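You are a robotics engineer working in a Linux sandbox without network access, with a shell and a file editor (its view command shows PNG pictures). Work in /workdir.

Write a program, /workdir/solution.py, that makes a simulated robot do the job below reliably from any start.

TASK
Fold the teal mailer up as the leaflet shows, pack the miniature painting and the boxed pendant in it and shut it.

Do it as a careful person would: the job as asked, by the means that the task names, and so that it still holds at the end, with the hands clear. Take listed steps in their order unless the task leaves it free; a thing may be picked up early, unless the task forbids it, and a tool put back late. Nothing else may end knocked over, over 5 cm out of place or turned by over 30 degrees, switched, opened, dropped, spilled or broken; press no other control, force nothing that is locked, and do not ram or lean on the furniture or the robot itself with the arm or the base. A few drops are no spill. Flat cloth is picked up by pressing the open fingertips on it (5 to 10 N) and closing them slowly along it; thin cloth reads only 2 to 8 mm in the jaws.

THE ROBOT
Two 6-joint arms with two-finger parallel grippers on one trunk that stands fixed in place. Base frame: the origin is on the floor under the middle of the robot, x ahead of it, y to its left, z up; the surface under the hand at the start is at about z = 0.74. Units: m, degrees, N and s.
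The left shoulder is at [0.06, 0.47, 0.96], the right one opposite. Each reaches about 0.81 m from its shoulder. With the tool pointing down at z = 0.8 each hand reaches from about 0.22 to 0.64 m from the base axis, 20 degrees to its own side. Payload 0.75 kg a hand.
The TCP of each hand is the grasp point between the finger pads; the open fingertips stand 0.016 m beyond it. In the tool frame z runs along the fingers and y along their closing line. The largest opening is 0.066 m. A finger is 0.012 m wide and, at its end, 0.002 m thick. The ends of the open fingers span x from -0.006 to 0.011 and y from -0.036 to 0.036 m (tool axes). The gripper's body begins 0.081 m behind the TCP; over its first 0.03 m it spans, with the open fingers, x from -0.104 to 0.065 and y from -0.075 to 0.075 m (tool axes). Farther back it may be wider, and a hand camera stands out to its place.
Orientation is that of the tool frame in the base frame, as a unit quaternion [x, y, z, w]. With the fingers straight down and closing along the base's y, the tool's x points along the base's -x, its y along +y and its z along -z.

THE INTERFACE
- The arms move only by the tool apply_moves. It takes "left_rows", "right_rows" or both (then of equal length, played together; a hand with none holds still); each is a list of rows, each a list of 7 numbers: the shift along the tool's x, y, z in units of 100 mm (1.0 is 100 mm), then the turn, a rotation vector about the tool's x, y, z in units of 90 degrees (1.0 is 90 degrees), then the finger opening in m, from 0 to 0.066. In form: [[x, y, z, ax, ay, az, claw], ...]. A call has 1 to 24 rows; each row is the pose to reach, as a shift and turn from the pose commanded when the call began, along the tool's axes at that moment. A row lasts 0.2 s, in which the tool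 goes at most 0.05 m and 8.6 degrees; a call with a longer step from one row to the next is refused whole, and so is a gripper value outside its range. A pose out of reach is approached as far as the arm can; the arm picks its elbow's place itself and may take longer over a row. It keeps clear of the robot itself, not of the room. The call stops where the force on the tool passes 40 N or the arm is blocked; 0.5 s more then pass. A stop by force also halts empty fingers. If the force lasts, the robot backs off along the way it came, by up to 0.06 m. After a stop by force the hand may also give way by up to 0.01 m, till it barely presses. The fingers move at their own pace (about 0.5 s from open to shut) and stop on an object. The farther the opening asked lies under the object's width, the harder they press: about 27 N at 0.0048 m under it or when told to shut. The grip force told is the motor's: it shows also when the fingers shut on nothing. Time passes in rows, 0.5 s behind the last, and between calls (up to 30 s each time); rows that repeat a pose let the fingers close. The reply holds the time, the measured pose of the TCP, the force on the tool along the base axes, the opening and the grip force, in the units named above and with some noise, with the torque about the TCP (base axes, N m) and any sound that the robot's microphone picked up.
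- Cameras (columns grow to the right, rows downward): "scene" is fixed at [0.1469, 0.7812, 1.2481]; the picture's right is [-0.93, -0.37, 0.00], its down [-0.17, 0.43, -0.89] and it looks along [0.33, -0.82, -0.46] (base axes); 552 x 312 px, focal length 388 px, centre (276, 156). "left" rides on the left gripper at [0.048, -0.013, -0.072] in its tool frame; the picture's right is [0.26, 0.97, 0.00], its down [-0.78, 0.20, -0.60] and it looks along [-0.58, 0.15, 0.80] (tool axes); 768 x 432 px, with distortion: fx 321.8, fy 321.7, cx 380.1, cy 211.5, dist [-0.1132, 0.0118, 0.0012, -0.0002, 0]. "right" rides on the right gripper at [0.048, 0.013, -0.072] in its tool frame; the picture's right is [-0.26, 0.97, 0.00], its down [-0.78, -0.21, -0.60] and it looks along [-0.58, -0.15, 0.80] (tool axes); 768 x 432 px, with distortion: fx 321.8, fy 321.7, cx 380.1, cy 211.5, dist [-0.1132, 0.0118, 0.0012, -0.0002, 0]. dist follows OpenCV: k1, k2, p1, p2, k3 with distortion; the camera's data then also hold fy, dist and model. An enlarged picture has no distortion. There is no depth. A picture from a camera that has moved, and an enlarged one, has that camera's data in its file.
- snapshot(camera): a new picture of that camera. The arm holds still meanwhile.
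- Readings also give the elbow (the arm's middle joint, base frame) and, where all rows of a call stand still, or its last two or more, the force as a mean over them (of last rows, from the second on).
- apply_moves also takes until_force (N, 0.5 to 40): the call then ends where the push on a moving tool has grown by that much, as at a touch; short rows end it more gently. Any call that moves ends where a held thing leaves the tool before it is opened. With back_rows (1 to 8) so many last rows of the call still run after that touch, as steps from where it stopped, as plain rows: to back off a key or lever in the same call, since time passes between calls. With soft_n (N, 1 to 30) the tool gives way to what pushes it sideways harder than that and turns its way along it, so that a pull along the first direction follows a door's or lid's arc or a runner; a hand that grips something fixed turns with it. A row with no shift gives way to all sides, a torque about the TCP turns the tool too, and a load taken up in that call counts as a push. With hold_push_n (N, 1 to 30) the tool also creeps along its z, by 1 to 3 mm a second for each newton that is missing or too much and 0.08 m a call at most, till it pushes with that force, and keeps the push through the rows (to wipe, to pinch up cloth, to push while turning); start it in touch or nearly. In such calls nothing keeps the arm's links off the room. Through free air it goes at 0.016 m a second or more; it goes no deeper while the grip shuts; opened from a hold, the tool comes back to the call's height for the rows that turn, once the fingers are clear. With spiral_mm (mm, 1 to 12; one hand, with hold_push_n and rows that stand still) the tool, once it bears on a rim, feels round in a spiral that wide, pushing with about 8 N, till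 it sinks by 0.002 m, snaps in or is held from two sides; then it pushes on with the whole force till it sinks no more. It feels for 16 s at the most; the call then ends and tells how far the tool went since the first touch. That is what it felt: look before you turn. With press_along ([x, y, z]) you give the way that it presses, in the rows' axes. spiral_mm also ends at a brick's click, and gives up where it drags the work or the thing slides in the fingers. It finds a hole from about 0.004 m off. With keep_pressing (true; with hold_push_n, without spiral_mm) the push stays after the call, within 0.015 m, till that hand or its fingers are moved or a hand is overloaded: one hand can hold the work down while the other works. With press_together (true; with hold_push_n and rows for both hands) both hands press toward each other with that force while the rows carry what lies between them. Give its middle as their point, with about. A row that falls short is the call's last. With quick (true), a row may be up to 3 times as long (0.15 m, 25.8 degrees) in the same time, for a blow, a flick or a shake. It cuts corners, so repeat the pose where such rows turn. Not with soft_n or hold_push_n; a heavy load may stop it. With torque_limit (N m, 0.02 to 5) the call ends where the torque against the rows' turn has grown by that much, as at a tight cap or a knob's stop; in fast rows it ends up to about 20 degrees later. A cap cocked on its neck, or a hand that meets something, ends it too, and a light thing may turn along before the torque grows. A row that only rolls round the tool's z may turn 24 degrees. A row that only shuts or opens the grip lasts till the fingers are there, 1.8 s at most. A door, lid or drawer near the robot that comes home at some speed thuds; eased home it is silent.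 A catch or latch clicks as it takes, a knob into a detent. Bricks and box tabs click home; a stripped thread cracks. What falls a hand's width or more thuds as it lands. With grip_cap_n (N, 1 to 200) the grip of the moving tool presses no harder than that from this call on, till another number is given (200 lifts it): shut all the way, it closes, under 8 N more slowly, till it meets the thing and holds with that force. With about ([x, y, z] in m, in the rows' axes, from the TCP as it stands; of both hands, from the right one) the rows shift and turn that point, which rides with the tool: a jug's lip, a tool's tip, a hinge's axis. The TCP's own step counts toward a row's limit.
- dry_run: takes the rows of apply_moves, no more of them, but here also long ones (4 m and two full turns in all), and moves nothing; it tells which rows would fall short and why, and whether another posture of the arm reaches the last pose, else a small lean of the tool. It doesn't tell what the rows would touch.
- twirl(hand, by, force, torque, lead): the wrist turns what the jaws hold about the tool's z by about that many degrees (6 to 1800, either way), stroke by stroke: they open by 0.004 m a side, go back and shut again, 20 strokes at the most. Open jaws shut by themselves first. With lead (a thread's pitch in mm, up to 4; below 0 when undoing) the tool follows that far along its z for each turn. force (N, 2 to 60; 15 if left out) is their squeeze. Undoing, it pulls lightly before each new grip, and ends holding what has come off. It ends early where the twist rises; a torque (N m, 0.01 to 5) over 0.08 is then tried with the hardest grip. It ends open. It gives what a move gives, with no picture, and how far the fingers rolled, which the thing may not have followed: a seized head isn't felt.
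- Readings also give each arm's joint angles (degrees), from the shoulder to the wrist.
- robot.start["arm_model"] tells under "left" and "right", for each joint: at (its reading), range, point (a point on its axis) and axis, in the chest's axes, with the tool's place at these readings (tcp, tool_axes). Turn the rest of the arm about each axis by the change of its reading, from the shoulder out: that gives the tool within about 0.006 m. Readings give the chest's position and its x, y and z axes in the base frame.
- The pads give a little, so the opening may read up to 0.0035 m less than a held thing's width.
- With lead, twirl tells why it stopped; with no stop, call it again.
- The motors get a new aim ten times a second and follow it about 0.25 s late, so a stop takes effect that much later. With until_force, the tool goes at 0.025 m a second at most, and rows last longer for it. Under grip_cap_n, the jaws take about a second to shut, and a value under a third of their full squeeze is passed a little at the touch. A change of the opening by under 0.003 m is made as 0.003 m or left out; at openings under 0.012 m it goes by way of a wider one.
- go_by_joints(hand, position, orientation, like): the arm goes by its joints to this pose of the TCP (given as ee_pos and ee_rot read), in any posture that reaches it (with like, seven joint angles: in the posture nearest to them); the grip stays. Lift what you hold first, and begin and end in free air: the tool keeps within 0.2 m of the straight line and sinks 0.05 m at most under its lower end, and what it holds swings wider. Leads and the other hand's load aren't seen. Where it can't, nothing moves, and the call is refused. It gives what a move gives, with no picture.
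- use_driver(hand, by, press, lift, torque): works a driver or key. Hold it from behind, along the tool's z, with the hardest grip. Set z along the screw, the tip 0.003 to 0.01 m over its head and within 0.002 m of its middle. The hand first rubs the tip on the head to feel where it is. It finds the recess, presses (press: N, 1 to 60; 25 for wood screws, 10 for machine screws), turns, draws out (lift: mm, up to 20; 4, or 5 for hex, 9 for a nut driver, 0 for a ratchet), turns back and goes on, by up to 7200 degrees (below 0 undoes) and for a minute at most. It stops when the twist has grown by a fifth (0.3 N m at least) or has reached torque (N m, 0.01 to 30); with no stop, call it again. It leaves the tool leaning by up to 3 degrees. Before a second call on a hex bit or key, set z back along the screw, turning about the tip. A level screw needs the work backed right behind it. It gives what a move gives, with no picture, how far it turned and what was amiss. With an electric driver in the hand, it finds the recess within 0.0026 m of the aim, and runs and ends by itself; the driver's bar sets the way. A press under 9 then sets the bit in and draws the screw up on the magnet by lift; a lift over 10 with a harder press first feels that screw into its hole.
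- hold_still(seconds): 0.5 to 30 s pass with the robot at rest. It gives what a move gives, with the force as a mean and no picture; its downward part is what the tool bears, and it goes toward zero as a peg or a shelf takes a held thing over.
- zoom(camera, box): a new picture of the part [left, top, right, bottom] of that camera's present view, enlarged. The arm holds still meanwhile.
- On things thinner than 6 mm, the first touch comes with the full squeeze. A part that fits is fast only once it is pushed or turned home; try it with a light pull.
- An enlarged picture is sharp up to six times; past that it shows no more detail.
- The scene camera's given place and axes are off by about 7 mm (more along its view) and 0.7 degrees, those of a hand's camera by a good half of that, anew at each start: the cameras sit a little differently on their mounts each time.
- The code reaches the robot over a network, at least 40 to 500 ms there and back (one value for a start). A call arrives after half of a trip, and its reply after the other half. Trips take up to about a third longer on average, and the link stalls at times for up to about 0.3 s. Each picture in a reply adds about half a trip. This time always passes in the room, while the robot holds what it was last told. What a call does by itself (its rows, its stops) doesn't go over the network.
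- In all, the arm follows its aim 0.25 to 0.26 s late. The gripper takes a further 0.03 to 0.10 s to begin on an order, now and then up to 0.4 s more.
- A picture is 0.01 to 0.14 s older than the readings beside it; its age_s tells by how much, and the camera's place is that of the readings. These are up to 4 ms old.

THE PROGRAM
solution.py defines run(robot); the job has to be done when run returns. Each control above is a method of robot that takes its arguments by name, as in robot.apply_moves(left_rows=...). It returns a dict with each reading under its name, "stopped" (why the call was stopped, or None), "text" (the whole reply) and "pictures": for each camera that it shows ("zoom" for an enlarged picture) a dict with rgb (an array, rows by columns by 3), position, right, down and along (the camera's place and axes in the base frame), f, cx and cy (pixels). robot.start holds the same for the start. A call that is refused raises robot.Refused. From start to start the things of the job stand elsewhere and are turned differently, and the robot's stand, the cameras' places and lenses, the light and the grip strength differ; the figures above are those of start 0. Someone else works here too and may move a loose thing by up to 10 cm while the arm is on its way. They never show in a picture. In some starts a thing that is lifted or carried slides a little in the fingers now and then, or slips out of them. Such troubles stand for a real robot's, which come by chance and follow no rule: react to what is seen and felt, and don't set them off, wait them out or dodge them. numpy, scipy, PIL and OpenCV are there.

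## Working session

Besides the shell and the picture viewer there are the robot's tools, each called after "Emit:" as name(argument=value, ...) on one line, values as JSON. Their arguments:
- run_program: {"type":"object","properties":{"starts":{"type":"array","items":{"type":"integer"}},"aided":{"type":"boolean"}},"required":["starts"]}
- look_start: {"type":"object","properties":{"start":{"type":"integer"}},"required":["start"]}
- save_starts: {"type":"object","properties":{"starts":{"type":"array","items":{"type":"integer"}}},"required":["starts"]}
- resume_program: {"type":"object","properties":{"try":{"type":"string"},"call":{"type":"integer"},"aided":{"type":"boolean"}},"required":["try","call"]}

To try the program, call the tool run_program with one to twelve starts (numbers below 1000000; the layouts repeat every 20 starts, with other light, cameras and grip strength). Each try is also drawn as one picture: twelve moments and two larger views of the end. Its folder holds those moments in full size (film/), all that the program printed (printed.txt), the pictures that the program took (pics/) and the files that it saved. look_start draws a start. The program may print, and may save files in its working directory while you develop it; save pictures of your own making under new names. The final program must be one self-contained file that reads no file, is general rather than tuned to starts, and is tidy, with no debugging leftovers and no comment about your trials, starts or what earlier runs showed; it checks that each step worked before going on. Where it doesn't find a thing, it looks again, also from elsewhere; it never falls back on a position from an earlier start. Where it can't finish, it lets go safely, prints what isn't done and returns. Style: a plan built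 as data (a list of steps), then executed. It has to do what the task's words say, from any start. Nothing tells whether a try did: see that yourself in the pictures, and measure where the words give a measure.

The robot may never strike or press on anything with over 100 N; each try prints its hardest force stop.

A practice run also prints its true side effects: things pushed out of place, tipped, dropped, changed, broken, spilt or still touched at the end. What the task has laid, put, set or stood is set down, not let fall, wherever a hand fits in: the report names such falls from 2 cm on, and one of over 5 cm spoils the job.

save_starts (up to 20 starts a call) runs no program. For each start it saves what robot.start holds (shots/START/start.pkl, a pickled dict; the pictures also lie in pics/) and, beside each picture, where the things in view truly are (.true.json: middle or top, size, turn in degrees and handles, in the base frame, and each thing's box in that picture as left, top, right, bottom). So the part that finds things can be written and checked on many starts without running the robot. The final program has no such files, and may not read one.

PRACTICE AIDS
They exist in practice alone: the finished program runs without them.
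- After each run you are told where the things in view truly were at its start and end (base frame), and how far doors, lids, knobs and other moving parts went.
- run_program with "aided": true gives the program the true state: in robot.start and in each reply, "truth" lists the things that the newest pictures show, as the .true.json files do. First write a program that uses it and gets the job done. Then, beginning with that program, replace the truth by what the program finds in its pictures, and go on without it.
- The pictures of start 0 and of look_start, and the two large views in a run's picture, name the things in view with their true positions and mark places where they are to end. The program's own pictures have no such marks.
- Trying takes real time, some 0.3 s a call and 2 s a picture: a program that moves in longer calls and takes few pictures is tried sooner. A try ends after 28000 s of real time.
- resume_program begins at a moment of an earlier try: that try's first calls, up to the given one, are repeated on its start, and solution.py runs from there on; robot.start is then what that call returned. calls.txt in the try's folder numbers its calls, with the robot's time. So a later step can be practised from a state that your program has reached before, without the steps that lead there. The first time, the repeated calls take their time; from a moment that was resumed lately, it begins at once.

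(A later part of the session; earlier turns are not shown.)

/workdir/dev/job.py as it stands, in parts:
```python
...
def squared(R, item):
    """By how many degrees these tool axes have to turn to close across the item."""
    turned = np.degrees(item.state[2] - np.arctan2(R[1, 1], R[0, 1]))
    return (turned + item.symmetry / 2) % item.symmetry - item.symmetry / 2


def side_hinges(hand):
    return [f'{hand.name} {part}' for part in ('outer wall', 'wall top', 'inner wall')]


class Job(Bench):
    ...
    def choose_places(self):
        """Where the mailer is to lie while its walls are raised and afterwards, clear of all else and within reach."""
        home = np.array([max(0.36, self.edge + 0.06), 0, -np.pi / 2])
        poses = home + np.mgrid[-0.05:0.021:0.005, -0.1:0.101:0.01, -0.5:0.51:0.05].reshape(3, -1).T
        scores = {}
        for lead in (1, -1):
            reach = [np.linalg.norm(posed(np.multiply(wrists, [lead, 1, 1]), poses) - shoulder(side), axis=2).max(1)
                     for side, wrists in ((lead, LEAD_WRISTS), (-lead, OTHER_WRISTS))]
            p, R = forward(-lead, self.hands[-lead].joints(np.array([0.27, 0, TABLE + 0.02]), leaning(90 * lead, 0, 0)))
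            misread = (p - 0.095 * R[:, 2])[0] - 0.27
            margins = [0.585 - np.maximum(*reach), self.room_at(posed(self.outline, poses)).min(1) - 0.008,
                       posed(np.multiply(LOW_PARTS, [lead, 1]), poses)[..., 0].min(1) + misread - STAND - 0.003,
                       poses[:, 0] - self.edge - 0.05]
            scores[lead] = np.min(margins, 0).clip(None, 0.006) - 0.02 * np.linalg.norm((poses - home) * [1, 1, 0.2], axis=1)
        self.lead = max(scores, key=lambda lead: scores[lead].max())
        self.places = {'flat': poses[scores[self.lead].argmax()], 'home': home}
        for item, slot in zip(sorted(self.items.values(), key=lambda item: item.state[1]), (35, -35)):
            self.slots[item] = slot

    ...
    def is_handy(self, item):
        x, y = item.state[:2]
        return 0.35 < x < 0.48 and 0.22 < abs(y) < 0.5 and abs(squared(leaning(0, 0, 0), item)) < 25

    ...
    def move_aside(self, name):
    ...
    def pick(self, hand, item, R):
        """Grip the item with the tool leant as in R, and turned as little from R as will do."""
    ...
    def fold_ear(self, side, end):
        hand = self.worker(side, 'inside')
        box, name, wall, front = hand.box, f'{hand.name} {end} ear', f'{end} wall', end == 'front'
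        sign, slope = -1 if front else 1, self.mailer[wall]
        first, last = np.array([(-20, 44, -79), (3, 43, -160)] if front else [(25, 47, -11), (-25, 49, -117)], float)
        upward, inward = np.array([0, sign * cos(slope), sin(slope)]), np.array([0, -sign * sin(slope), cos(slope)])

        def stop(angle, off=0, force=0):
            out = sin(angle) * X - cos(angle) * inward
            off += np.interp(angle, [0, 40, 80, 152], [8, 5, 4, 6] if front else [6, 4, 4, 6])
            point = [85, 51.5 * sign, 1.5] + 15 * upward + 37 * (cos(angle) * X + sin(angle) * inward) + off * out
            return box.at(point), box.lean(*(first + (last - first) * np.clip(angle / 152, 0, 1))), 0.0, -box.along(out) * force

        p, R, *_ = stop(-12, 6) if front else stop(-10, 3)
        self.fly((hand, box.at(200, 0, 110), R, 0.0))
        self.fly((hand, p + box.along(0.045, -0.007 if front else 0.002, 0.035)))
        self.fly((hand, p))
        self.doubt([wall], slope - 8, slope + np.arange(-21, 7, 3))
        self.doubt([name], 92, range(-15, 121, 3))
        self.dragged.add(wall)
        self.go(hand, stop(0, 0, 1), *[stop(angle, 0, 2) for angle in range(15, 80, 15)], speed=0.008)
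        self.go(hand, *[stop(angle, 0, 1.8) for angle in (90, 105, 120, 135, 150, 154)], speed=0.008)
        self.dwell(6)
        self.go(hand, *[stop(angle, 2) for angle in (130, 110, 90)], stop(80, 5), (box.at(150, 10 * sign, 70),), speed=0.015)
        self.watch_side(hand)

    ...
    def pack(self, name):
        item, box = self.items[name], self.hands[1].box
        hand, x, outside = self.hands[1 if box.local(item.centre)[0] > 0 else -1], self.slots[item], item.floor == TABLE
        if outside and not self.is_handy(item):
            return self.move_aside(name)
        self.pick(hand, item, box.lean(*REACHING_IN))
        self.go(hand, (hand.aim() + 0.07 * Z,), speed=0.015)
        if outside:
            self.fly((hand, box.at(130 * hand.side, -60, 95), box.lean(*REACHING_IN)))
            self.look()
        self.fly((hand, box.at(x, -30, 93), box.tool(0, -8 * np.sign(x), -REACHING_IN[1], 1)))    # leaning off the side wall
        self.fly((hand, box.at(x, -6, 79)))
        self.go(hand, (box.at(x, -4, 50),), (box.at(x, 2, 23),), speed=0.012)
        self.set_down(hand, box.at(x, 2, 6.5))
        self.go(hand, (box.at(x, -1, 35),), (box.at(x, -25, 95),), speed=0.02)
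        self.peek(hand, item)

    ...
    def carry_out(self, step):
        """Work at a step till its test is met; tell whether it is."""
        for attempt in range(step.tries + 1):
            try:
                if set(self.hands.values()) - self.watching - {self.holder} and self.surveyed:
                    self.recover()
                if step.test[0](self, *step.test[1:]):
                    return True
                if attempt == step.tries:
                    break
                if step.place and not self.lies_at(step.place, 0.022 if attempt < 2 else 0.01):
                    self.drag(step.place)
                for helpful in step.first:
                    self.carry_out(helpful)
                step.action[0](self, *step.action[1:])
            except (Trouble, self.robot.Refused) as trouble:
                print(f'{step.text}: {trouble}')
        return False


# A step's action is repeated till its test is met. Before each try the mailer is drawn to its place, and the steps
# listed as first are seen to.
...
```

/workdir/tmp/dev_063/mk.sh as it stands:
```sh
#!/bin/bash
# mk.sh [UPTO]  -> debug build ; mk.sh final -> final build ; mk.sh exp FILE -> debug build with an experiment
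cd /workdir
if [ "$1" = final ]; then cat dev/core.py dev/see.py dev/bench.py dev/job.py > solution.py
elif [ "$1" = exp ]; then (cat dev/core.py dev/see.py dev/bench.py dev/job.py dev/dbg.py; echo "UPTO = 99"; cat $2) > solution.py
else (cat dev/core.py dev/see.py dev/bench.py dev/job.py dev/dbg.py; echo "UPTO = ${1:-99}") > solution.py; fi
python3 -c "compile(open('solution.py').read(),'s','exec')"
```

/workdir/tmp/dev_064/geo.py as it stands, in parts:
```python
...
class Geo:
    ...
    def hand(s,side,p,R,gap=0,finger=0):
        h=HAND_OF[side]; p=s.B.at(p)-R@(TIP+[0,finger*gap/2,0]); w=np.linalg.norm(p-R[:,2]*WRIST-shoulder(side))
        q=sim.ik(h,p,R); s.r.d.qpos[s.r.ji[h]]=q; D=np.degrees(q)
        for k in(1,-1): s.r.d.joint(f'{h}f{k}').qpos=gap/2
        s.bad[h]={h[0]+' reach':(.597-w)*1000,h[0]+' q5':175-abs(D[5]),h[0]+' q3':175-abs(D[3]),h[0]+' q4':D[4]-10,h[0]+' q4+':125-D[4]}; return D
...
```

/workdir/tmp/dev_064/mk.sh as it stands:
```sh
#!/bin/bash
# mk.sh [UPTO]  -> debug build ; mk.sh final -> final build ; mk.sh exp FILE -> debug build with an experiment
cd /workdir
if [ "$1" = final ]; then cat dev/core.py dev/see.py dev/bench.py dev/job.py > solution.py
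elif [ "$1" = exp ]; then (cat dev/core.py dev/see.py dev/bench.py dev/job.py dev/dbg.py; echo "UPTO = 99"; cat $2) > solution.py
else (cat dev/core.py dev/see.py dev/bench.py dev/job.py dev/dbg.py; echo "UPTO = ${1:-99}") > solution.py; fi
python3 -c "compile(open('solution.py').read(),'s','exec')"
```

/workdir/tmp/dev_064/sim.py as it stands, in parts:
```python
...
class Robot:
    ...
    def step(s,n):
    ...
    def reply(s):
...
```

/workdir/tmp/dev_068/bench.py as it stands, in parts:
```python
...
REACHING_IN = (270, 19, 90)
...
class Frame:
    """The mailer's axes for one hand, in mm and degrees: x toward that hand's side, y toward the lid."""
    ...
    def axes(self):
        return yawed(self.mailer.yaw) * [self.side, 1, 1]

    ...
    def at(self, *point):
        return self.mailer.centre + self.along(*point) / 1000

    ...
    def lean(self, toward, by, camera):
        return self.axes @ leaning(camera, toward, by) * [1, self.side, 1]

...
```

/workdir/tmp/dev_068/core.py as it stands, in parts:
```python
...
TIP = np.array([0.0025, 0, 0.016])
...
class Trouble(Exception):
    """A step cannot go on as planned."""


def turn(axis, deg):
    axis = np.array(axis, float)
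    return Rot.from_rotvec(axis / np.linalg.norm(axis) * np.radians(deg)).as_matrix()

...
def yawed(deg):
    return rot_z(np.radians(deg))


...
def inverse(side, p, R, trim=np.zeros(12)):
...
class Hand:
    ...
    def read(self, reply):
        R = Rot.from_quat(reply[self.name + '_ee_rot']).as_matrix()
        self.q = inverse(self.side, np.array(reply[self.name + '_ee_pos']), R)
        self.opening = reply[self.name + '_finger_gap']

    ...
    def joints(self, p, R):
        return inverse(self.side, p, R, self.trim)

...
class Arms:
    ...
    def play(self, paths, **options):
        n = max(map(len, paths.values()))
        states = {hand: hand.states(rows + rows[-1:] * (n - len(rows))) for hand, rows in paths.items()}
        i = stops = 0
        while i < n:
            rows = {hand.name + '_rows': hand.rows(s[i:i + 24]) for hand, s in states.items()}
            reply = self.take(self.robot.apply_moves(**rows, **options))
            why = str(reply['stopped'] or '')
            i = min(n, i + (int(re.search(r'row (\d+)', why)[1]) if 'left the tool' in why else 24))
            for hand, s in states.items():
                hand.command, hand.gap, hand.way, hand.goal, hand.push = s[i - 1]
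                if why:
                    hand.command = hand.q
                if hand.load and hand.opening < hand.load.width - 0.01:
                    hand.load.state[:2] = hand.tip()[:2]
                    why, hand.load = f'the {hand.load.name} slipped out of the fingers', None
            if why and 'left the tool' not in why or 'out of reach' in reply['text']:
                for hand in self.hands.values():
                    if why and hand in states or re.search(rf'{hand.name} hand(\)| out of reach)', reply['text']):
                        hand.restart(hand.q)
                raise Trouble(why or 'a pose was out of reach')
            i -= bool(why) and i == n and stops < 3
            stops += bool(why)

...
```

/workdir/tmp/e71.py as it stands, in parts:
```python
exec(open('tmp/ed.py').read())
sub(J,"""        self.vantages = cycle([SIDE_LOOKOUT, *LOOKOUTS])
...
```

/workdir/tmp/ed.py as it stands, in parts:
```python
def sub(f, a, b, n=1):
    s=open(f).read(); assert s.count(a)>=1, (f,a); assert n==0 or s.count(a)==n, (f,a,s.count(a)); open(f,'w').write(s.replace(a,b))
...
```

```bash
cd /workdir; cat > tmp/t60.py <<'E'
import numpy as np
exec(open('dev/core.py').read()); exec(open('dev/see.py').read()); exec(open('dev/bench.py').read())
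class M: 
    yaw=-90; centre=np.array([.36,0,.74])
for side in (1,):
    box=Frame(M,side)
    R0=box.lean(*REACHING_IN)
    for sq in (-25,0,25):
        print('sq',sq)
        for y in np.arange(.22,.52,.04):
            row=[]
            for x in (.33,.35,.38,.42,.46,.48):
                o=[]
                for h in (0.006,0.11):
                    R=yawed(sq*side)@R0
                    p=np.array([x,-side*y,.74+.017+h])-R@TIP
                    try: q=np.degrees(inverse(side,p,R)); o.append(q)
                    except Trouble: o.append(np.full(6,np.nan))
                row.append('%5.0f/%4.0f q3 %4.0f'%(o[0][5],o[1][5],o[0][3]))
            print('%.2f'%y,' | '.join(row))
    for p in ((130,-60,95),(35,-30,93)):
        print(np.degrees(inverse(side,box.at(p)-R0@TIP,R0)).round())
E
python3 tmp/t60.py; grep -h "ITEM\|parking\|PLACES" runs/068_start59/log.txt | head -40
```

```text
sq -25
0.22   -74/ -87 q3  -33 |   -77/ -90 q3  -32 |   -83/ -94 q3  -31 |   -89/ -99 q3  -29 |   -96/-104 q3  -27 |   -99/-106 q3  -25
0.26   -74/ -90 q3  -37 |   -78/ -93 q3  -36 |   -83/ -97 q3  -34 |   -91/-102 q3  -31 |   -97/-107 q3  -28 |  -101/-109 q3  -27
0.30   -74/ -94 q3  -41 |   -78/ -97 q3  -40 |   -85/-101 q3  -37 |   -93/-106 q3  -33 |  -100/-111 q3  -30 |  -103/-113 q3  -28
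0.34   -74/-100 q3  -46 |   -79/-102 q3  -44 |   -86/-106 q3  -41 |   -95/-111 q3  -36 |  -103/-116 q3  -31 |  -107/-118 q3  -29
0.38   -75/-107 q3  -53 |   -81/-110 q3  -49 |   -89/-113 q3  -44 |   -99/-118 q3  -38 |  -108/-122 q3  -32 |  -111/-124 q3  -29
0.42   -76/-117 q3  -60 |   -83/-119 q3  -55 |   -93/-122 q3  -47 |  -104/-125 q3  -38 |  -113/-129 q3  -32 |  -117/-130 q3  -29
0.46   -79/-129 q3  -67 |   -88/-130 q3  -59 |  -100/-132 q3  -49 |  -112/-134 q3  -38 |  -121/-137 q3  -30 |  -125/-138 q3  -27
0.50   -84/-144 q3  -72 |   -96/-144 q3  -60 |  -110/-144 q3  -46 |  -123/-144 q3  -34 |  -131/-145 q3  -26 |  -134/-146 q3  -24
sq 0
0.22   -95/-113 q3  -38 |   -99/-116 q3  -36 |  -107/-121 q3  -32 |  -116/-127 q3  -28 |  -124/-133 q3  -23 |  -127/-135 q3  -21
0.26   -94/-118 q3  -43 |  -100/-121 q3  -40 |  -108/-126 q3  -35 |  -118/-132 q3  -29 |  -127/-137 q3  -24 |  -131/-140 q3  -21
0.30   -93/-124 q3  -49 |  -100/-128 q3  -44 |  -111/-132 q3  -38 |  -123/-138 q3  -30 |  -132/-143 q3  -23 |  -136/-145 q3  -21
0.34   -93/-133 q3  -56 |  -102/-136 q3  -49 |  -115/-141 q3  -39 |  -129/-146 q3  -29 |  -139/-150 q3  -21 |  -143/-152 q3  -18
0.38   -93/-144 q3  -64 |  -106/-147 q3  -53 |  -123/-151 q3  -39 |  -139/-155 q3  -25 |  -149/-158 q3  -18 |  -152/-160 q3  -15
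0.42   -93/-159 q3  -73 |  -116/-161 q3  -52 |  -138/-163 q3  -31 |  -154/-166 q3  -17 |  -161/-168 q3  -11 |  -164/-168 q3   -9
0.46  -102/-176 q3  -75 |  -157/-176 q3  -21 |  -170/-177 q3   -8 |  -174/-177 q3   -4 |  -176/-177 q3   -2 |  -177/-178 q3   -2
0.50    94/ 167 q3   77 |   128/ 168 q3   45 |   152/ 170 q3   22 |   163/ 171 q3   11 |   168/ 172 q3    7 |   170/ 173 q3    6
sq 25
0.22  -129/-149 q3  -30 |  -137/-152 q3  -25 |  -147/-158 q3  -18 |  -158/-164 q3  -12 |  -166/-169 q3   -7 |  -169/-171 q3   -5
0.26  -133/-156 q3  -32 |  -143/-160 q3  -24 |  -156/-165 q3  -15 |  -167/-171 q3   -7 |  -174/-176 q3   -3 |  -177/-177 q3   -2
0.30  -143/-166 q3  -29 |  -156/-170 q3  -17 |  -170/-175 q3   -7 |  -179/-180 q3   -0 |   175/ 177 q3    3 |   174/ 175 q3    3
0.34  -174/-179 q3   -5 |   175/ 178 q3    4 |   168/ 175 q3    8 |   165/ 171 q3   10 |   163/ 168 q3   10 |   162/ 167 q3    9
0.38   116/ 167 q3   56 |   131/ 165 q3   40 |   140/ 162 q3   29 |   146/ 160 q3   21 |   149/ 159 q3   17 |   151/ 159 q3   16
0.42    89/ 151 q3   72 |   103/ 151 q3   58 |   118/ 150 q3   43 |   130/ 150 q3   31 |   137/ 150 q3   24 |   139/ 150 q3   21
0.46    81/ 136 q3   70 |    91/ 137 q3   60 |   104/ 138 q3   48 |   117/ 139 q3   36 |   126/ 141 q3   28 |   129/ 142 q3   25
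0.50    77/ 123 q3   64 |    85/ 124 q3   57 |    96/ 127 q3   48 |   108/ 130 q3   38 |   117/ 132 q3   31 |   121/ 134 q3   28
[  64.   17.  112.  -25.   45. -100.]
[  66.   33.   85.  -21.   55. -103.]
  24    56 ITEM miniature painting True ['124/129', '124/127', '0/0', '122/123', '0/0'] [378.2 237.7 -84.5] (array([376., 237., 748.]), -84.0, 0)
  24    56 ITEM boxed pendant True ['125/130', '3/3', '102/106', '0/0', '103/106'] [ 338.1 -382.8   -3.5] (array([ 340., -381.,  749.]), -93.0, 0)
  24    56 PLACES 1 0.202 {'flat': array([355.,   0., -90.]), 'home': array([360.,   0., -90.])}
  28    56 ITEM miniature painting True ['32/96'] [378.1 249.1 -84.9] (array([376., 237., 748.]), -84.0, 0)
  32    68 ITEM miniature painting True ['116/119', '84/86'] [376.9 236.9 -84.8] (array([376., 237., 748.]), -84.0, 0)
  35    70 ITEM miniature painting True ['120/127', '98/101'] [377.4 237.1 -84.7] (array([376., 237., 748.]), -84.0, 0)
  49    92 ITEM miniature painting True ['38/114'] [456.7 271.4  90.7] (array([454., 260., 748.]), -89.0, 0)
  50    92 ITEM boxed pendant True ['101/129'] [ 337.8 -377.3   -3.5] (array([ 340., -381.,  749.]), -93.0, 0)
  53    99 ITEM boxed pendant True ['96/97', '111/113'] [ 338.  -381.2   -3.6] (array([ 340., -381.,  749.]), -93.0, 0)
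  56   101 ITEM boxed pendant True ['90/92', '95/98'] [ 338.4 -381.2   -3.6] (array([ 340., -381.,  749.]), -93.0, 0)
  69   121 ITEM boxed pendant True ['26/98'] [ 457.9 -361.8    0.7] (array([ 458., -370.,  749.]), -89.0, 0)
 309   676 ITEM miniature painting True ['44/46'] [455.6 259.7  92. ] (array([454., 260., 748.]), -89.0, 0)
 310   676 ITEM boxed pendant True ['26/104'] [ 458.  -361.8    0.8] (array([ 458., -370.,  749.]), -89.0, 0)
 638  1330 ITEM miniature painting True ['39/54'] [466.9 247.7  -0.4] (array([454., 260., 748.]), -89.0, 0)
 642  1342 ITEM miniature painting True ['103/109', '35/39'] [455.  259.5 -89.7] (array([454., 260., 748.]), -89.0, 0)
 645  1347 ITEM miniature painting True ['110/111', '35/39'] [455.4 259.5 -89.6] (array([454., 260., 748.]), -89.0, 0)
 659  1368 ITEM miniature painting True ['40/45'] [462.5 263.1  90.1] (array([462., 261., 748.]), -90.0, 0)
 662  1375 ITEM miniature painting True ['112/119', '43/47'] [462.9 259.8  90.1] (array([462., 261., 748.]), -90.0, 0)
 665  1377 ITEM miniature painting True ['113/117', '44/47'] [462.6 259.5  90. ] (array([462., 261., 748.]), -90.0, 0)
 680  1400 ITEM miniature painting True ['101/110'] [375.4  34.1 -94.5] (array([376.,  35., 751.]), -94.0, 0)
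 686  1407 ITEM boxed pendant True ['26/104'] [ 458.  -361.9    0.7] (array([ 458., -370.,  749.]), -89.0, 0)
 690  1418 ITEM boxed pendant True ['83/101', '102/105'] [ 455.6 -370.7    0.7] (array([ 458., -370.,  749.]), -89.0, 0)
 693  1420 ITEM boxed pendant False ['0/102', '0/85'] [ 455.6 -370.7    0.7] (array([ 432., -463.,  749.]), -89.0, 0)
 702  1435 ITEM boxed pendant True ['65/65'] [ 428.3 -463.7    1. ] (array([ 432., -463.,  749.]), -89.0, 0)
 706  1445 ITEM boxed pendant True ['100/100', '66/66'] [ 428.6 -465.     0.9] (array([ 432., -463.,  749.]), -89.0, 0)
 716  1460 ITEM boxed pendant True ['65/66'] [ 428.2 -463.9    1. ] (array([ 432., -463.,  749.]), -89.0, 0)
 720  1469 ITEM boxed pendant True ['83/94', '66/66'] [ 428.5 -464.7    1. ] (array([ 432., -463.,  749.]), -89.0, 0)
 730  1484 ITEM boxed pendant True ['65/66'] [ 428.2 -463.9    1. ] (array([ 432., -463.,  749.]), -89.0, 0)
 734  1494 ITEM boxed pendant True ['99/99', '65/66'] [ 428.6 -464.8    1. ] (array([ 432., -463.,  749.]), -89.0, 0)
 737  1497 ITEM boxed pendant True ['75/88', '43/43'] [ 428.3 -465.     1. ] (array([ 432., -463.,  749.]), -89.0, 0)
 748  1513 ITEM boxed pendant True ['65/66'] [ 428.2 -463.9    1. ] (array([ 432., -463.,  749.]), -89.0, 0)
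 752  1522 ITEM boxed pendant True ['82/95', '66/66'] [ 428.6 -465.1    1. ] (array([ 432., -463.,  749.]), -89.0, 0)
 762  1537 ITEM boxed pendant True ['65/66'] [ 428.1 -464.     1. ] (array([ 432., -463.,  749.]), -89.0, 0)
 766  1547 ITEM boxed pendant True ['93/94', '66/66'] [ 428.4 -464.9    1. ] (array([ 432., -463.,  749.]), -89.0, 0)
 776  1562 ITEM boxed pendant True ['65/66'] [ 428.2 -463.9    1. ] (array([ 432., -463.,  749.]), -89.0, 0)
 780  1573 ITEM boxed pendant True ['80/95', '66/66'] [ 428.4 -464.8    1. ] (array([ 432., -463.,  749.]), -89.0, 0)
 790  1588 ITEM boxed pendant True ['65/66'] [ 428.2 -464.     1. ] (array([ 432., -463.,  749.]), -89.0, 0)
```

```bash
cd /workdir; cat dev/dbg.py; grep -n "TROUBLE" -B6 runs/068_start58/log.txt | cut -c1-260 | head -60
```

```text
# ---------------- development only ----------------
import pickle, os, time
np.set_printoptions(suppress=True, precision=1, linewidth=200)
LOCAL = __name__ == 'sol'
DQ6 = None
def short(n): return ''.join(w[0] for w in n.split())
class Spy:
    def __init__(s, robot): s.r, s.start, s.Refused, s.n, s.job = robot, robot.start, robot.Refused, 0, None
    def __getattr__(s, name):
        def call(**kw):
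            r = getattr(s.r, name)(**kw); s.n += 1; s.job.after(name, r); return r
        return call
class Dev(Job):
    def __init__(s, robot):
        s.f = open('log.txt', 'w'); s.truth = {}; s.stamp = {}; s.t = robot.start['clock']; s.vlog = []; s.last = {}; s.at = {}
        spy = Spy(robot); spy.job = s; super().__init__(spy); s.after('start', robot.start)
    def log(s, *a): print(f'{s.robot.n:4d} {s.t:5.0f}', *a, file=s.f, flush=True)
    def after(s, name, r):
        s.t = r.get('clock', s.t)
        for t in r.get('truth', []):
            n = t['name'].replace('teal mailer ', ''); s.truth[n] = t; s.stamp[n] = s.robot.n
        extra = [x for x in r.get('text', '').split('\n') if x and not x.startswith(('left_', 'right_', 'chest', 'clock', 'stops so far', 'taken')) and 'joints allow' not in x and 'times; it has' not in x]
        if extra and name != 'start': s.log('NOTE', extra)
    def true(s, only=None):
        T = s.truth
        if 'teal mailer' not in T: return ''
        m = T['teal mailer']
        return f"[{m['centre'][0]*1000:.0f} {m['centre'][1]*1000:.0f} {m['yaw']:.0f}{' TILT %s' % m['tilt'] if m.get('tilt') else ''}] " + ' '.join(f"{short(n)}={t['now']:.0f}" for n, t in sorted(T.items()) if 'now' in t and abs(t['now']) > 1.5 and (only is None or abs(t['now'] - only.get(n, 0)) > 1.5))
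    def play(s, paths, **k):
        try: super().play(paths, **k)
        finally:
            o = ''
            for h in paths:
                if h is not s.holder: B = h.box; o += f" {h.name[0]} {B.local(h.aim()).round()} e{(B.local(h.tip()) - B.local(h.aim())).round(1)} g{h.opening*1000:.0f}" + (f" f{(B.axes.T @ h.push).round()}" if h.push.any() else '')
            m = s.truth.get('teal mailer')
            for h in paths:
                a = [s.truth.get(n, {}).get('now', 0) for n in side_hinges(h)]; p = h.box.local(h.tip())
                if h is not s.holder and a[0] > 60 and 55 < p[2] < 85 and 60 < p[0] < 100 and abs(p[1] + 4) < 9 and h.finger:
                    k = np.array([88.3 + 58.9 * cos(a[0]) + 7 * cos(a[0] + a[1]), 1.5 + 58.9 * sin(a[0]) + 7 * sin(a[0] + a[1])]); d = p[::2] - k
                    o += f" r{d @ [cos(sum(a)), sin(sum(a))]:.1f} n{d @ [sin(sum(a)), -cos(sum(a))]:.1f}"
            for n in s.items:
                if m and n in s.truth:
                    p = (yawed(-m['yaw']) @ np.subtract(s.truth[n]['centre'], m['centre']) * 1000).round()
                    if abs(p[0]) < 90 and abs(p[1]) < 60 and abs(p - s.at.get(n, 0)).max() > 1.5: o += f' {n[0]}{p}'; s.at[n] = p
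            s.log('  mv', o.replace('.', '', 0), s.true(s.last)); s.last = {n: t['now'] for n, t in s.truth.items() if 'now' in t}
    def keep(s, kind, thing, views, before, extra):
        s.vlog.append(dict(kind=kind, n=s.robot.n, thing=thing.name, before=before, after=thing.state.copy(), truth=dict(s.truth), views=[dict(n=v.n, side=v.side, q=v.q) for v in views if hasattr(v, 'n')], **extra))
    def hand_view(s, hand):
        v = super().hand_view(hand); v.n = s.robot.n; return v
    def scene_view(s, thing, margin):
        v = super().scene_view(thing, margin); v.n = s.robot.n; return v
    def calibrate(s, views):
        ok = super().calibrate(views); s.log('CAL', ok, [f'{a}/{b}' for a, b in (s.mailer.evidence([v]) for v in views)], [np.degrees(h.trim[:6]) for h in s.hands.values()]); return ok
    def straighten_front_wall(s, side): s.log('SUB front'); super().straighten_front_wall(side)
    def straighten_back_wall(s, side): s.log('SUB back'); super().straighten_back_wall(side)
    def straighten_lid(s, side): s.log('SUB lid'); super().straighten_lid(side)
    def choose_places(s):
        super().choose_places(); s.log('PLACES', s.lead, s.edge, {k: v * [1000, 1000, 57.3] for k, v in s.places.items()})
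        cv2.imwrite('room.png', np.uint8(np.clip(s.room * 2500, 0, 255))[::-1, ::-1])
    def read_mailer(s, views):
        M = s.mailer; before, doubts, loose = M.state.copy(), dict(s.doubts), set(s.loose); ok = super().read_mailer(views)
        s.keep('mailer', M, views, before, dict(doubts=doubts, loose=loose, ok=ok)); o = ''
        if 'teal mailer' in s.truth:
            m = s.truth['teal mailer']; o = f"off {(M.state[:3] - [*m['centre'][:2], np.radians(m['yaw'])]) * [1000, 1000, 57.3]}"
            for n in M.names[1:]:
                if n in s.truth and s.stamp[n] > s.robot.n - len(views) and abs(M[n] - s.truth[n]['now']) > 2.5:
                    o += f" {short(n)} {M[n]:.0f}/{s.truth[n]['now']:.0f}"
                    if abs(M[n] - s.truth[n]['now']) > 9 and 'wall top' not in n and 'inner' not in n: o += '!!'; FIX and M.bend([n], s.truth[n]['now'])
        s.log('LOOK', ok, [f'{a}/{b}' for a, b in (M.evidence([v]) for v in views)], M.state[:3] * [1000, 1000, 57.3], ' '.join(f'{short(n)}={M[n]:.0f}' for h in doubts for n in h), o); return ok
    def read_item(s, item, views, reach, spots=()):
        before = item.state.copy(); ok = super().read_item(item, views, reach, spots); t = s.truth.get(item.name)
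        s.keep('item', item, views, before, dict(reach=reach, ok=ok))
        s.log('ITEM', item.name, ok, [f'{a}/{b}' for a, b in (item.evidence([v], radius=4) for v in views)], item.state * [1000, 1000, 57.3], t and (np.array(t['centre']) * 1000, t['yaw'], t.get('tilt'))); return ok
    def save(s, k):
        name = lambda h: h and h.side
        S = dict(k=k, n=s.robot.n, hands={a: {x: y for x, y in h.__dict__.items() if x not in ('box', 'load')} for a, h in s.hands.items()}, holder=name(s.holder), watching=[h.side for h in s.watching],
                 state={t.name: (t.state, t.floor) for t in (s.mailer, *s.items.values())}, slots={i.name: v for i, v in s.slots.items()}, picture=s.overview.picture,
                 plain={x: getattr(s, x) for x in ('scene_trim', 'loose', 'doubts', 'edge', 'room', 'surveyed', 'lead', 'holding', 'places', 'clicks_before', 'clicks', 'dragged', 'truth', 'stamp') if hasattr(s, x)})
        pickle.dump(S, open(f'state{k}.pkl', 'wb')); pickle.dump(s.vlog, open('views.pkl', 'wb'))
    def load(s, f):
        S = pickle.load(open(f, 'rb')); s.__dict__.update(S['plain']); s.robot.n = S['n']
        for a, h in s.hands.items(): h.__dict__.update(S['hands'][a])
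        s.holder, s.watching = s.hands.get(S['holder']), {s.hands[a] for a in S['watching']}; s.slots = {s.items[n]: v for n, v in S['slots'].items()}
        for t in (s.mailer, *s.items.values()): t.state[:], t.floor = S['state'][t.name]
        s.overview = View(S['picture'], s.scene_trim); return S['k']
class Mock(Dev):
    def hand_view(s, hand): return None
    def scene_view(s, thing, margin): return None
    def read_mailer(s, views):
        m = s.truth['teal mailer']; s.mailer.state[:3] = *m['centre'][:2], np.radians(m['yaw']); s.doubts = {}
        for n in s.mailer.names[1:]: s.mailer.bend([n], s.truth[n]['now'])
        return True
    def read_item(s, item, views, reach, spots=()):
        t = s.truth[item.name]; item.state[:] = *t['centre'][:2], np.radians(t['yaw']); item.floor = TABLE + .003 * (abs(s.hands[1].box.local(item.centre)[:2]) < [85, 52]).all(); return True
    def survey(s):
        s.read_mailer(0); [s.read_item(i, 0, 0) for i in s.items.values()]; s.edge = .2; x, y = np.mgrid[:175, :310] * CELL + CORNER[:, None, None]
        s.room = np.float32(np.maximum(0, eval(os.environ.get('ROOM', '.68-x')))); s.withdraw(*s.hands.values()); s.choose_places(); s.surveyed = True
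        print(s.lead, {k: v * [1000, 1000, 57.3] for k, v in s.places.items()})
    def seat_side(s, hand, R):
        super().seat_side(hand, R); s.clicks += 1
    def save(s, k): pass
def run(robot):
    global FIX
    FIX = False
    if LOCAL: robot.start['pictures'] = {'scene': dict(rgb=np.zeros((312, 552, 3)), f=388, position=[0, 0, 1], right=X, down=Y, along=Z, cx=0, cy=0)}
    elif robot.start['clock'] > 1: robot.start.setdefault('pictures', {})['scene'] = pickle.load(open('/workdir/state.pkl', 'rb'))['picture']
    job, plan, first = (Mock if LOCAL else Dev)(robot), make_plan(), 0; t0 = time.time(); notes = []
    if robot.start['clock'] > 1 and not LOCAL: first = job.load('/workdir/state.pkl')
    if 'experiment' in globals(): return experiment(job)
    def note(*a): job.log('TROUBLE', *a); notes.append(' '.join(map(str, a))[:110])
    globals()['print'], out = (lambda *a, **k: __builtins_print(*a, **k) if k or LOCAL and a[0] in (1, -1) else note(*a)), __builtins_print
    try:
        for k, step in enumerate(plan[:int(os.environ.get('TO', UPTO))]):
            if k < first or 0 < k < int(os.environ.get('FROM', 0)): continue
            count = [0]
            def act(job, *a, step=step): count[0] += 1; job.log('ACT', step.text); getattr(job, step.action[0].__name__)(*a)
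            first_ = [f._replace(action=(getattr(type(job), f.action[0].__name__), *f.action[1:])) for f in step.first]
            ok = job.carry_out(step._replace(action=(act, *step.action[1:]), first=first_))
            job.log('STEP', k + 1, step.text, ok, f'x{count[0]}', job.true()); job.save(k + 1)
            if count[0] > 1 + (k == 3) or not ok: notes.append(f'{step.text} x{count[0]} {ok}')
            if LOCAL: out(k + 1, step.text, ok, f'x{count[0]}', job.true()[:150]); robot.report(''); os.environ.get('DRAW') and robot.draw(k + 1)
            if not ok and step.needed: job.recover(); break
    except Exception:
        import traceback; notes.append(traceback.format_exc()[-500:]); job.save(99)
    out(f'step {k + 1}, {job.t:.0f} s, real {time.time() - t0:.0f} s;', ' | '.join(notes[:8]))
import builtins
__builtins_print = builtins.print
248- 301   561 STEP 15 fold the left back ear in True x1 [360 1 -89] bw=71 fw=76 lbe=94 lfe=-6 rbe=90 rfe=91
249- 301   561 ACT fold the left front ear in
250- 302   566   mv  l [200.  -0. 110.] e[1.3 3.6 1. ] g0 [360 1 -89] 
251- 303   568   mv  l [163. -83.  46.] e[ 0.4  1.7 -0.2] g0 [360 1 -89] 
252- 304   569 NOTE ["left hand out of reach, approached as far as the arm can: row 1 (row 1: the arm would meet the robot's body; short by 0.032 m and 2.0 degrees)"]
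253- 304   569   mv  l [164. -81.  45.] e[0. 0. 0.] g0 [360 1 -89] 
254: 304   569 TROUBLE fold the left front ear in: a pose was out of reach
--
268- 322   599   mv  r [ 46. -10.   3.] e[-2.2  3.3 -0.5] g0 f[  0.   0. -22.] [360 1 -89] 
269- 324   599 LOOK True ['162/170', '175/184'] [355.9   1.9 -88.7]  off [-4.1  0.9  0.3]
270- 325   604   mv  l [200.  -0. 110.] e[-1.1 -0.1 -1.3] g0 [360 1 -89] 
271- 326   606   mv  l [163. -83.  46.] e[3.2 0.6 0.6] g0 [360 1 -89] 
272- 327   607 NOTE ["left hand out of reach, approached as far as the arm can: row 1 (row 1: the arm would meet the robot's body; short by 0.033 m and 2.0 degrees)"]
273- 327   607   mv  l [167. -83.  44.] e[0. 0. 0.] g0 [360 1 -89] 
274: 327   607 TROUBLE fold the left front ear in: a pose was out of reach
```

```bash
cd /workdir; sed -n 275,300p runs/068_start58/log.txt | cut -c1-200; grep -l "robot's body" runs/0[5-6]*/log.txt | head -20; grep -h "robot's body" -B1 runs/06[0-8]*/log.txt | cut -c1-200 | head -30
```

```text
 328   608   mv  l [167. -83.  44.] e[-1.5 -0.1 -1.6] g0 [360 1 -89] 
 329   610   mv  l [211. -71. 100.] e[-0.9 -1.  -1.1] g0 [360 1 -89] 
 330   613   mv  l [199. -31. 170.] e[-1.2 -3.7 -1.8] g66 [360 1 -89] 
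 331   614   mv  [361 2 -89] 
 332   617   mv  [361 2 -89] 
 334   623   mv  [361 2 -89] 
 337   623 LOOK True ['208/220', '188/194', '204/211'] [356.4   3.6 -88.8]  off [-4.6  1.6  0.2]
 337   623 ACT fold the left front ear in
 339   631   mv  r [190. -22. 130.] e[-0.4 -1.1 -0.4] g0 [361 2 -89] 
 340   633   mv  r [ 56. -24.  90.] e[ 0.5 -0.4  0.2] g0 [361 2 -89] 
 342   633 LOOK True ['204/214', '186/192'] [356.2   3.3 -88.7]  off [-4.8  1.3  0.3]
 343   634   mv  r [ 46. -10.  12.] e[2.  1.7 3.2] g0 [361 2 -89] 
 344   635   mv  r [ 46. -10.   3.] e[0.3 2.3 0.4] g0 [361 2 -89] 
 345   637   mv  r [ 46. -10.   3.] e[-0.4  3.1 -0.6] g0 f[  0.   0. -22.] [361 3 -89] 
 347   637 LOOK True ['156/167', '163/175'] [356.9   3.7 -88.8]  off [-4.1  0.7  0.3]
 348   642   mv  l [200.   0. 110.] e[-0.7  1.2  1.3] g0 [361 3 -89] 
 349   644   mv  l [163. -83.  46.] e[ 3.5  0.2 -1.4] g0 [361 3 -89] 
 350   645   mv  l [118. -76.  11.] e[-0.1  0.4  2.2] g0 [361 3 -89] 
 351   648   mv  l [ 99. -21.  24.] e[-0.6  0.6 -1.4] g0 f[-2.  1.  0.] [361 3 -89] fw=88 lfe=73
 352   651   mv  l [ 54. -34.  21.] e[-2.9 -3.3 -1. ] g0 f[-1. -2. -0.] [361 3 -89] fw=76 lfe=160
 354   661   mv  l [150. -10.  70.] e[-0.5 -1.1  0.6] g0 [361 3 -89] lfe=94
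 355   665   mv  l [257. -31. 170.] e[ 0.4 -2.6 -2.8] g66 [361 3 -89] 
 357   665 LOOK True ['161/184', '273/283'] [357.6   4.  -88.7] fw=76 lfe=94 off [-3.4  1.   0.3] rbe 94/90
 357   665 STEP 16 fold the left front ear in True x3 [361 3 -89] bw=71 fw=76 lbe=93 lfe=94 rbe=90 rfe=91
 358   665 ITEM miniature painting True ['38/125'] [463.9 254.5  88.6] (array([459., 257., 748.]), -91.0, 0)
 358   665 STEP 17 move the miniature painting out of the way True x0 [361 3 -89] bw=71 fw=76 lbe=93 lfe=94 rbe=90 rfe=91
runs/050_start2/log.txt
runs/050_start5/log.txt
runs/068_start58/log.txt
 303   568   mv  l [163. -83.  46.] e[ 0.4  1.7 -0.2] g0 [360 1 -89] 
 304   569 NOTE ["left hand out of reach, approached as far as the arm can: row 1 (row 1: the arm would meet the robot's body; short by 0.032 m and 2.0 degrees)"]
--
 326   606   mv  l [163. -83.  46.] e[3.2 0.6 0.6] g0 [360 1 -89] 
 327   607 NOTE ["left hand out of reach, approached as far as the arm can: row 1 (row 1: the arm would meet the robot's body; short by 0.033 m and 2.0 degrees)"]
```

```bash
cd /workdir; cat > tmp/e69.py <<'E'
exec(open('tmp/ed.py').read())
sub(C,'''    """A step cannot go on as planned."""
''','''    """A step cannot go on as planned."""


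class Cramped(Trouble):
    """A hand would have met the robot's own body."""
''')
sub(C,'''                raise Trouble(why or 'a pose was out of reach')''','''                raise (Cramped if "robot's body" in reply['text'] else Trouble)(why or 'a pose was out of reach')''')
sub(J,"max(0.36, self.edge + 0.06)","max(0.364, self.edge + 0.06)")
sub(J,"np.array([(-20, 44, -79), (3, 43, -160)] if front","np.array([(-16, 44, -79), (3, 43, -160)] if front")
sub(J,'''        for attempt in range(step.tries + 1):
            try:''','''        cramped = False
        for attempt in range(step.tries + 1):
            try:''')
sub(J,"0.022 if attempt < 2 else 0.01):","0.01 if cramped or attempt > 1 else 0.022):")
sub(J,'''                print(f'{step.text}: {trouble}')
''','''                print(f'{step.text}: {trouble}')
                if isinstance(trouble, Cramped) and step.place:
                    place, cramped = self.places[step.place], True
                    place[0] = max(place[0], min(self.mailer.state[0] + 0.012, 0.385))
''')
sub(J,'''        if outside and not self.is_handy(item):
            return self.move_aside(name)
        self.pick(hand, item, box.lean(*REACHING_IN))
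''','''        if outside and not (self.is_handy(item) and wrist_allows(hand, item, box.lean(*REACHING_IN))):
            return self.move_aside(name)
        self.pick(hand, item, box.lean(*REACHING_IN))
''')
sub(J,'''def side_hinges(hand):''','''def wrist_allows(hand, item, R):
    """Whether the wrist can roll far enough to grip the item from these tool axes."""
    roll = hand.joints(item.centre + 0.11 * Z, yawed(squared(R, item)) @ R)[5]
    return -165 < hand.side * np.degrees(roll) < 0


def side_hinges(hand):''')
E
python3 tmp/e69.py; dev/mk.sh; cat tmp/A.txt; cat dev/loc.py; sed -n 1,30p dev/sim.py | cut -c1-200
```

```text
'front wall':89,'back wall':90,'left front ear':89,'right front ear':89,'left back ear':89,'right back ear':89,'left outer wall':90,'right outer wall':90,'left wall top':90,'right wall top':90,'left inner wall':89,'right inner wall':89,'left lid wing':95,'right lid wing':95
import sys,os,time; sys.path.insert(0,'/workdir/dev'); import sim, numpy as np
os.makedirs('/workdir/tmp/loc',exist_ok=True); os.chdir('/workdir/tmp/loc')
import types; mod=sys.modules['sol']=types.ModuleType('sol'); G=mod.__dict__; exec(open('/workdir/solution.py').read(),G)
kw=eval(f'dict({sys.argv[1]})') if len(sys.argv)>1 else dict(pose=(.35,-.008,-108))
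r=sim.Robot(dq=G.get('DQ6'),**kw); t=time.time()
try: G['run'](r)
finally: r.save(); print('sim',round(r.d.time),'real',round(time.time()-t))
"""Own rough MuJoCo model of the robot and mailer, for clearance and reach checks."""
import numpy as np, mujoco, cv2, sys, os
from scipy.spatial.transform import Rotation as Rot
UP,FORE,HAND,KINK=0.30585,0.3,0.19973,np.radians(11.226)
SG={'left':-1,'right':1}
def Rz(a): c,s=np.cos(a),np.sin(a); return np.array([[c,-s,0],[s,c,0],[0,0,1.]])
def Ry(a): c,s=np.cos(a),np.sin(a); return np.array([[c,0,s],[0,1.,0],[-s,0,c]])
def shoulder(h): return np.array([0.06,-0.47*SG[h],0.96])
def fk(h,q):
    A=Rz(q[0]); e=shoulder(h)+A@Ry(q[1]+KINK)[:,2]*UP; B=A@Ry(q[1]+q[2]); R=B@Rz(q[3])@Ry(q[4])@Rz(q[5]); return e+B[:,2]*FORE+R[:,2]*HAND,R
def ik(h,p,R):
    w=p-R[:,2]*HAND-shoulder(h); d=np.linalg.norm(w); c=min((d*d-UP**2-FORE**2)/(2*UP*FORE),.999)
    e=np.arccos(c); q0=np.arctan2(w[1],w[0]); q1=np.arctan2(np.hypot(w[0],w[1]),w[2])-np.arctan2(FORE*np.sin(e),UP+FORE*c)-KINK; q2=e+KINK
    M=(Rz(q0)@Ry(q1+q2)).T@R
    return np.array([q0,q1,q2,np.arctan2(M[1,2],M[0,2]),np.arccos(np.clip(M[2,2],-1,1)),np.arctan2(M[2,1],-M[2,0])])
KP=np.array([70,280,350,50,100,20.])
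def lagmid(q):
    g=np.sin(q[1]+KINK)*0.7+np.sin(q[1]+q[2])*0.3
    hi=np.array([.2,np.interp(g,[.4,.65,.8,.9],[.45,.3,.12,-.25]),np.interp(g,[.4,.65,.85],[.4,.5,1.]),.25,.25,.3])
    lo=np.array([-.2,np.interp(g,[.37,.62,.71,.85],[-.52,-1.05,-1.4,-2.]),np.interp(g,[.4,.65,.8,.9],[-.5,-.35,-.15,.15]),-.25,-.3,-.3])
    return np.radians((hi+lo)/2)
FRIC=np.radians([.2,.68,.43,.25,.27,.3])*KP
def f(v): return ' '.join(f'{x:.6g}' for x in np.ravel(v))
def mir(P,s): return [(s*x,y) for x,y in P]
def sym(P): return P+mir(P,-1)
# name: parent, pivot(x,y), axis, polygon, crease length
PAN={'front wall':('base',(0,-51.4),(-1,0,0),sym([(84,-52.4),(84,-110.5)]),170),'back wall':('base',(0,51.6),(1,0,0),sym([(84,52.6),(84,109.4)]),170),
     'lid':('back wall',(0,110.4),(1,0,0),sym([(76.2,111.4),(76.2,209)]),154),'tuck flap':('lid',(0,209.9),(1,0,0),sym([(72.4,211),(72.4,238),(70,251),(63,259),(52,263)]),145)}
for n,s in(('right',1),('left',-1)):
    ear=[(86,54),(86,108.3),(106.5,107),(132.4,93),(132.4,58)]
```

```bash
cd /workdir; (FROM=16 TO=22 python3 dev/loc.py "pose=(.364,0,-90),items=((.44,.26,-90),(.44,-.26,-90)),angles={'front wall':78,'back wall':78,'left front ear':92,'right front ear':92,'left back ear':92,'right back ear':92}" 2>&1 | cut -c1-250 | tail -20; grep -n " r[0-9-]" tmp/loc/log.txt | cut -c1-200 | head -20)
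```

```text
-1 {'flat': array([364.,  10., -90.]), 'home': array([364.,   0., -90.])}
1 find the things True x1 [364 0 -90] bw=77 fw=78 lbe=92 lfe=92 rbe=92 rfe=92
     touch [] near [] 
17 move the miniature painting out of the way True x0 [364 0 -90] bw=77 fw=78 lbe=92 lfe=92 rbe=92 rfe=92
     touch [] near [] 
18 move the boxed pendant out of the way True x0 [364 0 -90] bw=77 fw=78 lbe=92 lfe=92 rbe=92 rfe=92
     touch [] near [] 
19 crease the left side True x1 [364 0 -90] bw=77 fw=78 lbe=92 lfe=92 liw=9 rbe=92 rfe=92
     touch ['r:base', 'l:table', 'l:left inner wall'] near [] 
20 roll the left side in True x1 [368 3 -89] bw=80 fw=81 lbe=89 lfe=89 liw=85 low=88 lwt=78 rbe=92 rfe=92
     touch ['r:base', 'l:front wall', 'l:left lid wing', 'l:left inner wall', 'l:left outer wall', 'l:base', 'l:left wall top'] near ['right cam|lid 3', 'right cam|right lid wing 3', 'left cam|front wall 5', 'left cam|tuck flap 6', 'left cam|left fro
21 crease the right side True x1 [368 3 -89] bw=80 fw=81 lbe=89 lfe=89 liw=85 low=88 lwt=78 rbe=92 rfe=92 riw=9
     touch ['l:base', 'r:table', 'r:right inner wall'] near ['left cam|left wall top 16', 'left cam|left lid wing 18', 'left cam|left inner wall 18', 'left cam|lid 18', 'left cam|left outer wall 19'] 
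22 roll the right side in True x1 [370 -8 -89] bw=82 fw=83 lbe=89 lfe=89 liw=85 low=88 lwt=80 rbe=89 rfe=89 riw=84 row=88 rwt=82
     touch ['l:base', 'r:right inner wall', 'r:right outer wall', 'r:base', 'r:right wall top'] near ['right d405|lid -15', 'right cam|front wall 6', 'left rail|right rail 8', 'right cam|right front ear 8', 'right cam|right outer wall 9'] 
step 22, 255 s, real 23 s; 
sim 255 real 23
64:  59   119   mv  l [94. -4. 81.] e[-1.2  1.   2.8] g22 f[-2.  0.  1.] r17.0 n3.0 [364 0 -90] liw=15 low=84 lwt=7
65:  60   120   mv  l [87. -4. 72.] e[0.  0.7 1.2] g22 f[-2. -0. -1.] r5.2 n2.8 [364 0 -90] lbe=95 lfe=95 liw=12 low=91
66:  61   121   mv  l [85. -4. 72.] e[0.1 0.6 0.6] g22 f[-6.  0. -6.] r5.2 n2.6 [364 0 -90] lbe=101 lfe=102 lwt=8
67:  62   122   mv  l [79. -4. 71.] e[1.3 0.5 0.5] g22 f[-4. -0. -9.] r4.7 n2.3 [364 0 -90] lbe=109 lfe=112 liw=20 low=94 lwt=17
68:  63   123   mv  l [74. -4. 66.] e[1.9 0.6 1. ] g18 f[-0. -0. -9.] r4.1 n2.1 [364 0 -90] lbe=105 lfe=106 liw=18 lwt=52
69:  64   124   mv  l [69. -4. 62.] e[3.1 1.  2.7] g23 f[ 2. -0. -8.] r4.8 n2.3 [364 0 -90] lbe=110 lfe=111 liw=22 lwt=69
70:  65   125   mv  l [65. -4. 55.] e[1.2 4.  5.4] g27 f[ 3.  0. -5.] r11.7 n2.3 [364 0 -90] lbe=108 lfe=109 liw=37 lwt=70
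119: 114   210   mv  r [94. -4. 81.] e[-1.1  1.   2.9] g22 f[-2.  0.  1.] r17.0 n3.0 [368 3 -89] riw=15 row=84 rwt=7
120: 115   211   mv  r [87. -4. 72.] e[0.2 0.8 1.3] g22 f[-2. -0. -1.] r5.3 n2.8 [368 3 -89] rbe=95 rfe=96 riw=12 row=91
121: 116   212   mv  r [85. -4. 72.] e[0.5 0.8 0.6] g22 f[-6.  0. -6.] r5.3 n2.6 [368 3 -89] rbe=101 rfe=102 riw=14 rwt=9
122: 117   213   mv  r [79. -4. 71.] e[ 1.3  0.9 -0. ] g22 f[-4. -0. -9.] r4.9 n2.2 [368 3 -89] rbe=103 rfe=105 riw=20 rwt=27
123: 118   214   mv  r [74. -4. 66.] e[2.4 0.9 0.3] g18 f[-0.  0. -9.] r4.5 n2.1 [368 3 -89] rbe=102 rfe=103 riw=18 rwt=59
124: 119   215   mv  r [69. -4. 62.] e[3.5 1.9 1. ] g23 f[ 2.  0. -8.] r6.2 n2.2 [368 3 -89] riw=21 rwt=78
125: 120   216   mv  r [65. -4. 55.] e[1.6 3.7 3.7] g27 f[ 3.  0. -5.] r13.1 n2.3 [368 3 -89] rfe=101 riw=32
```

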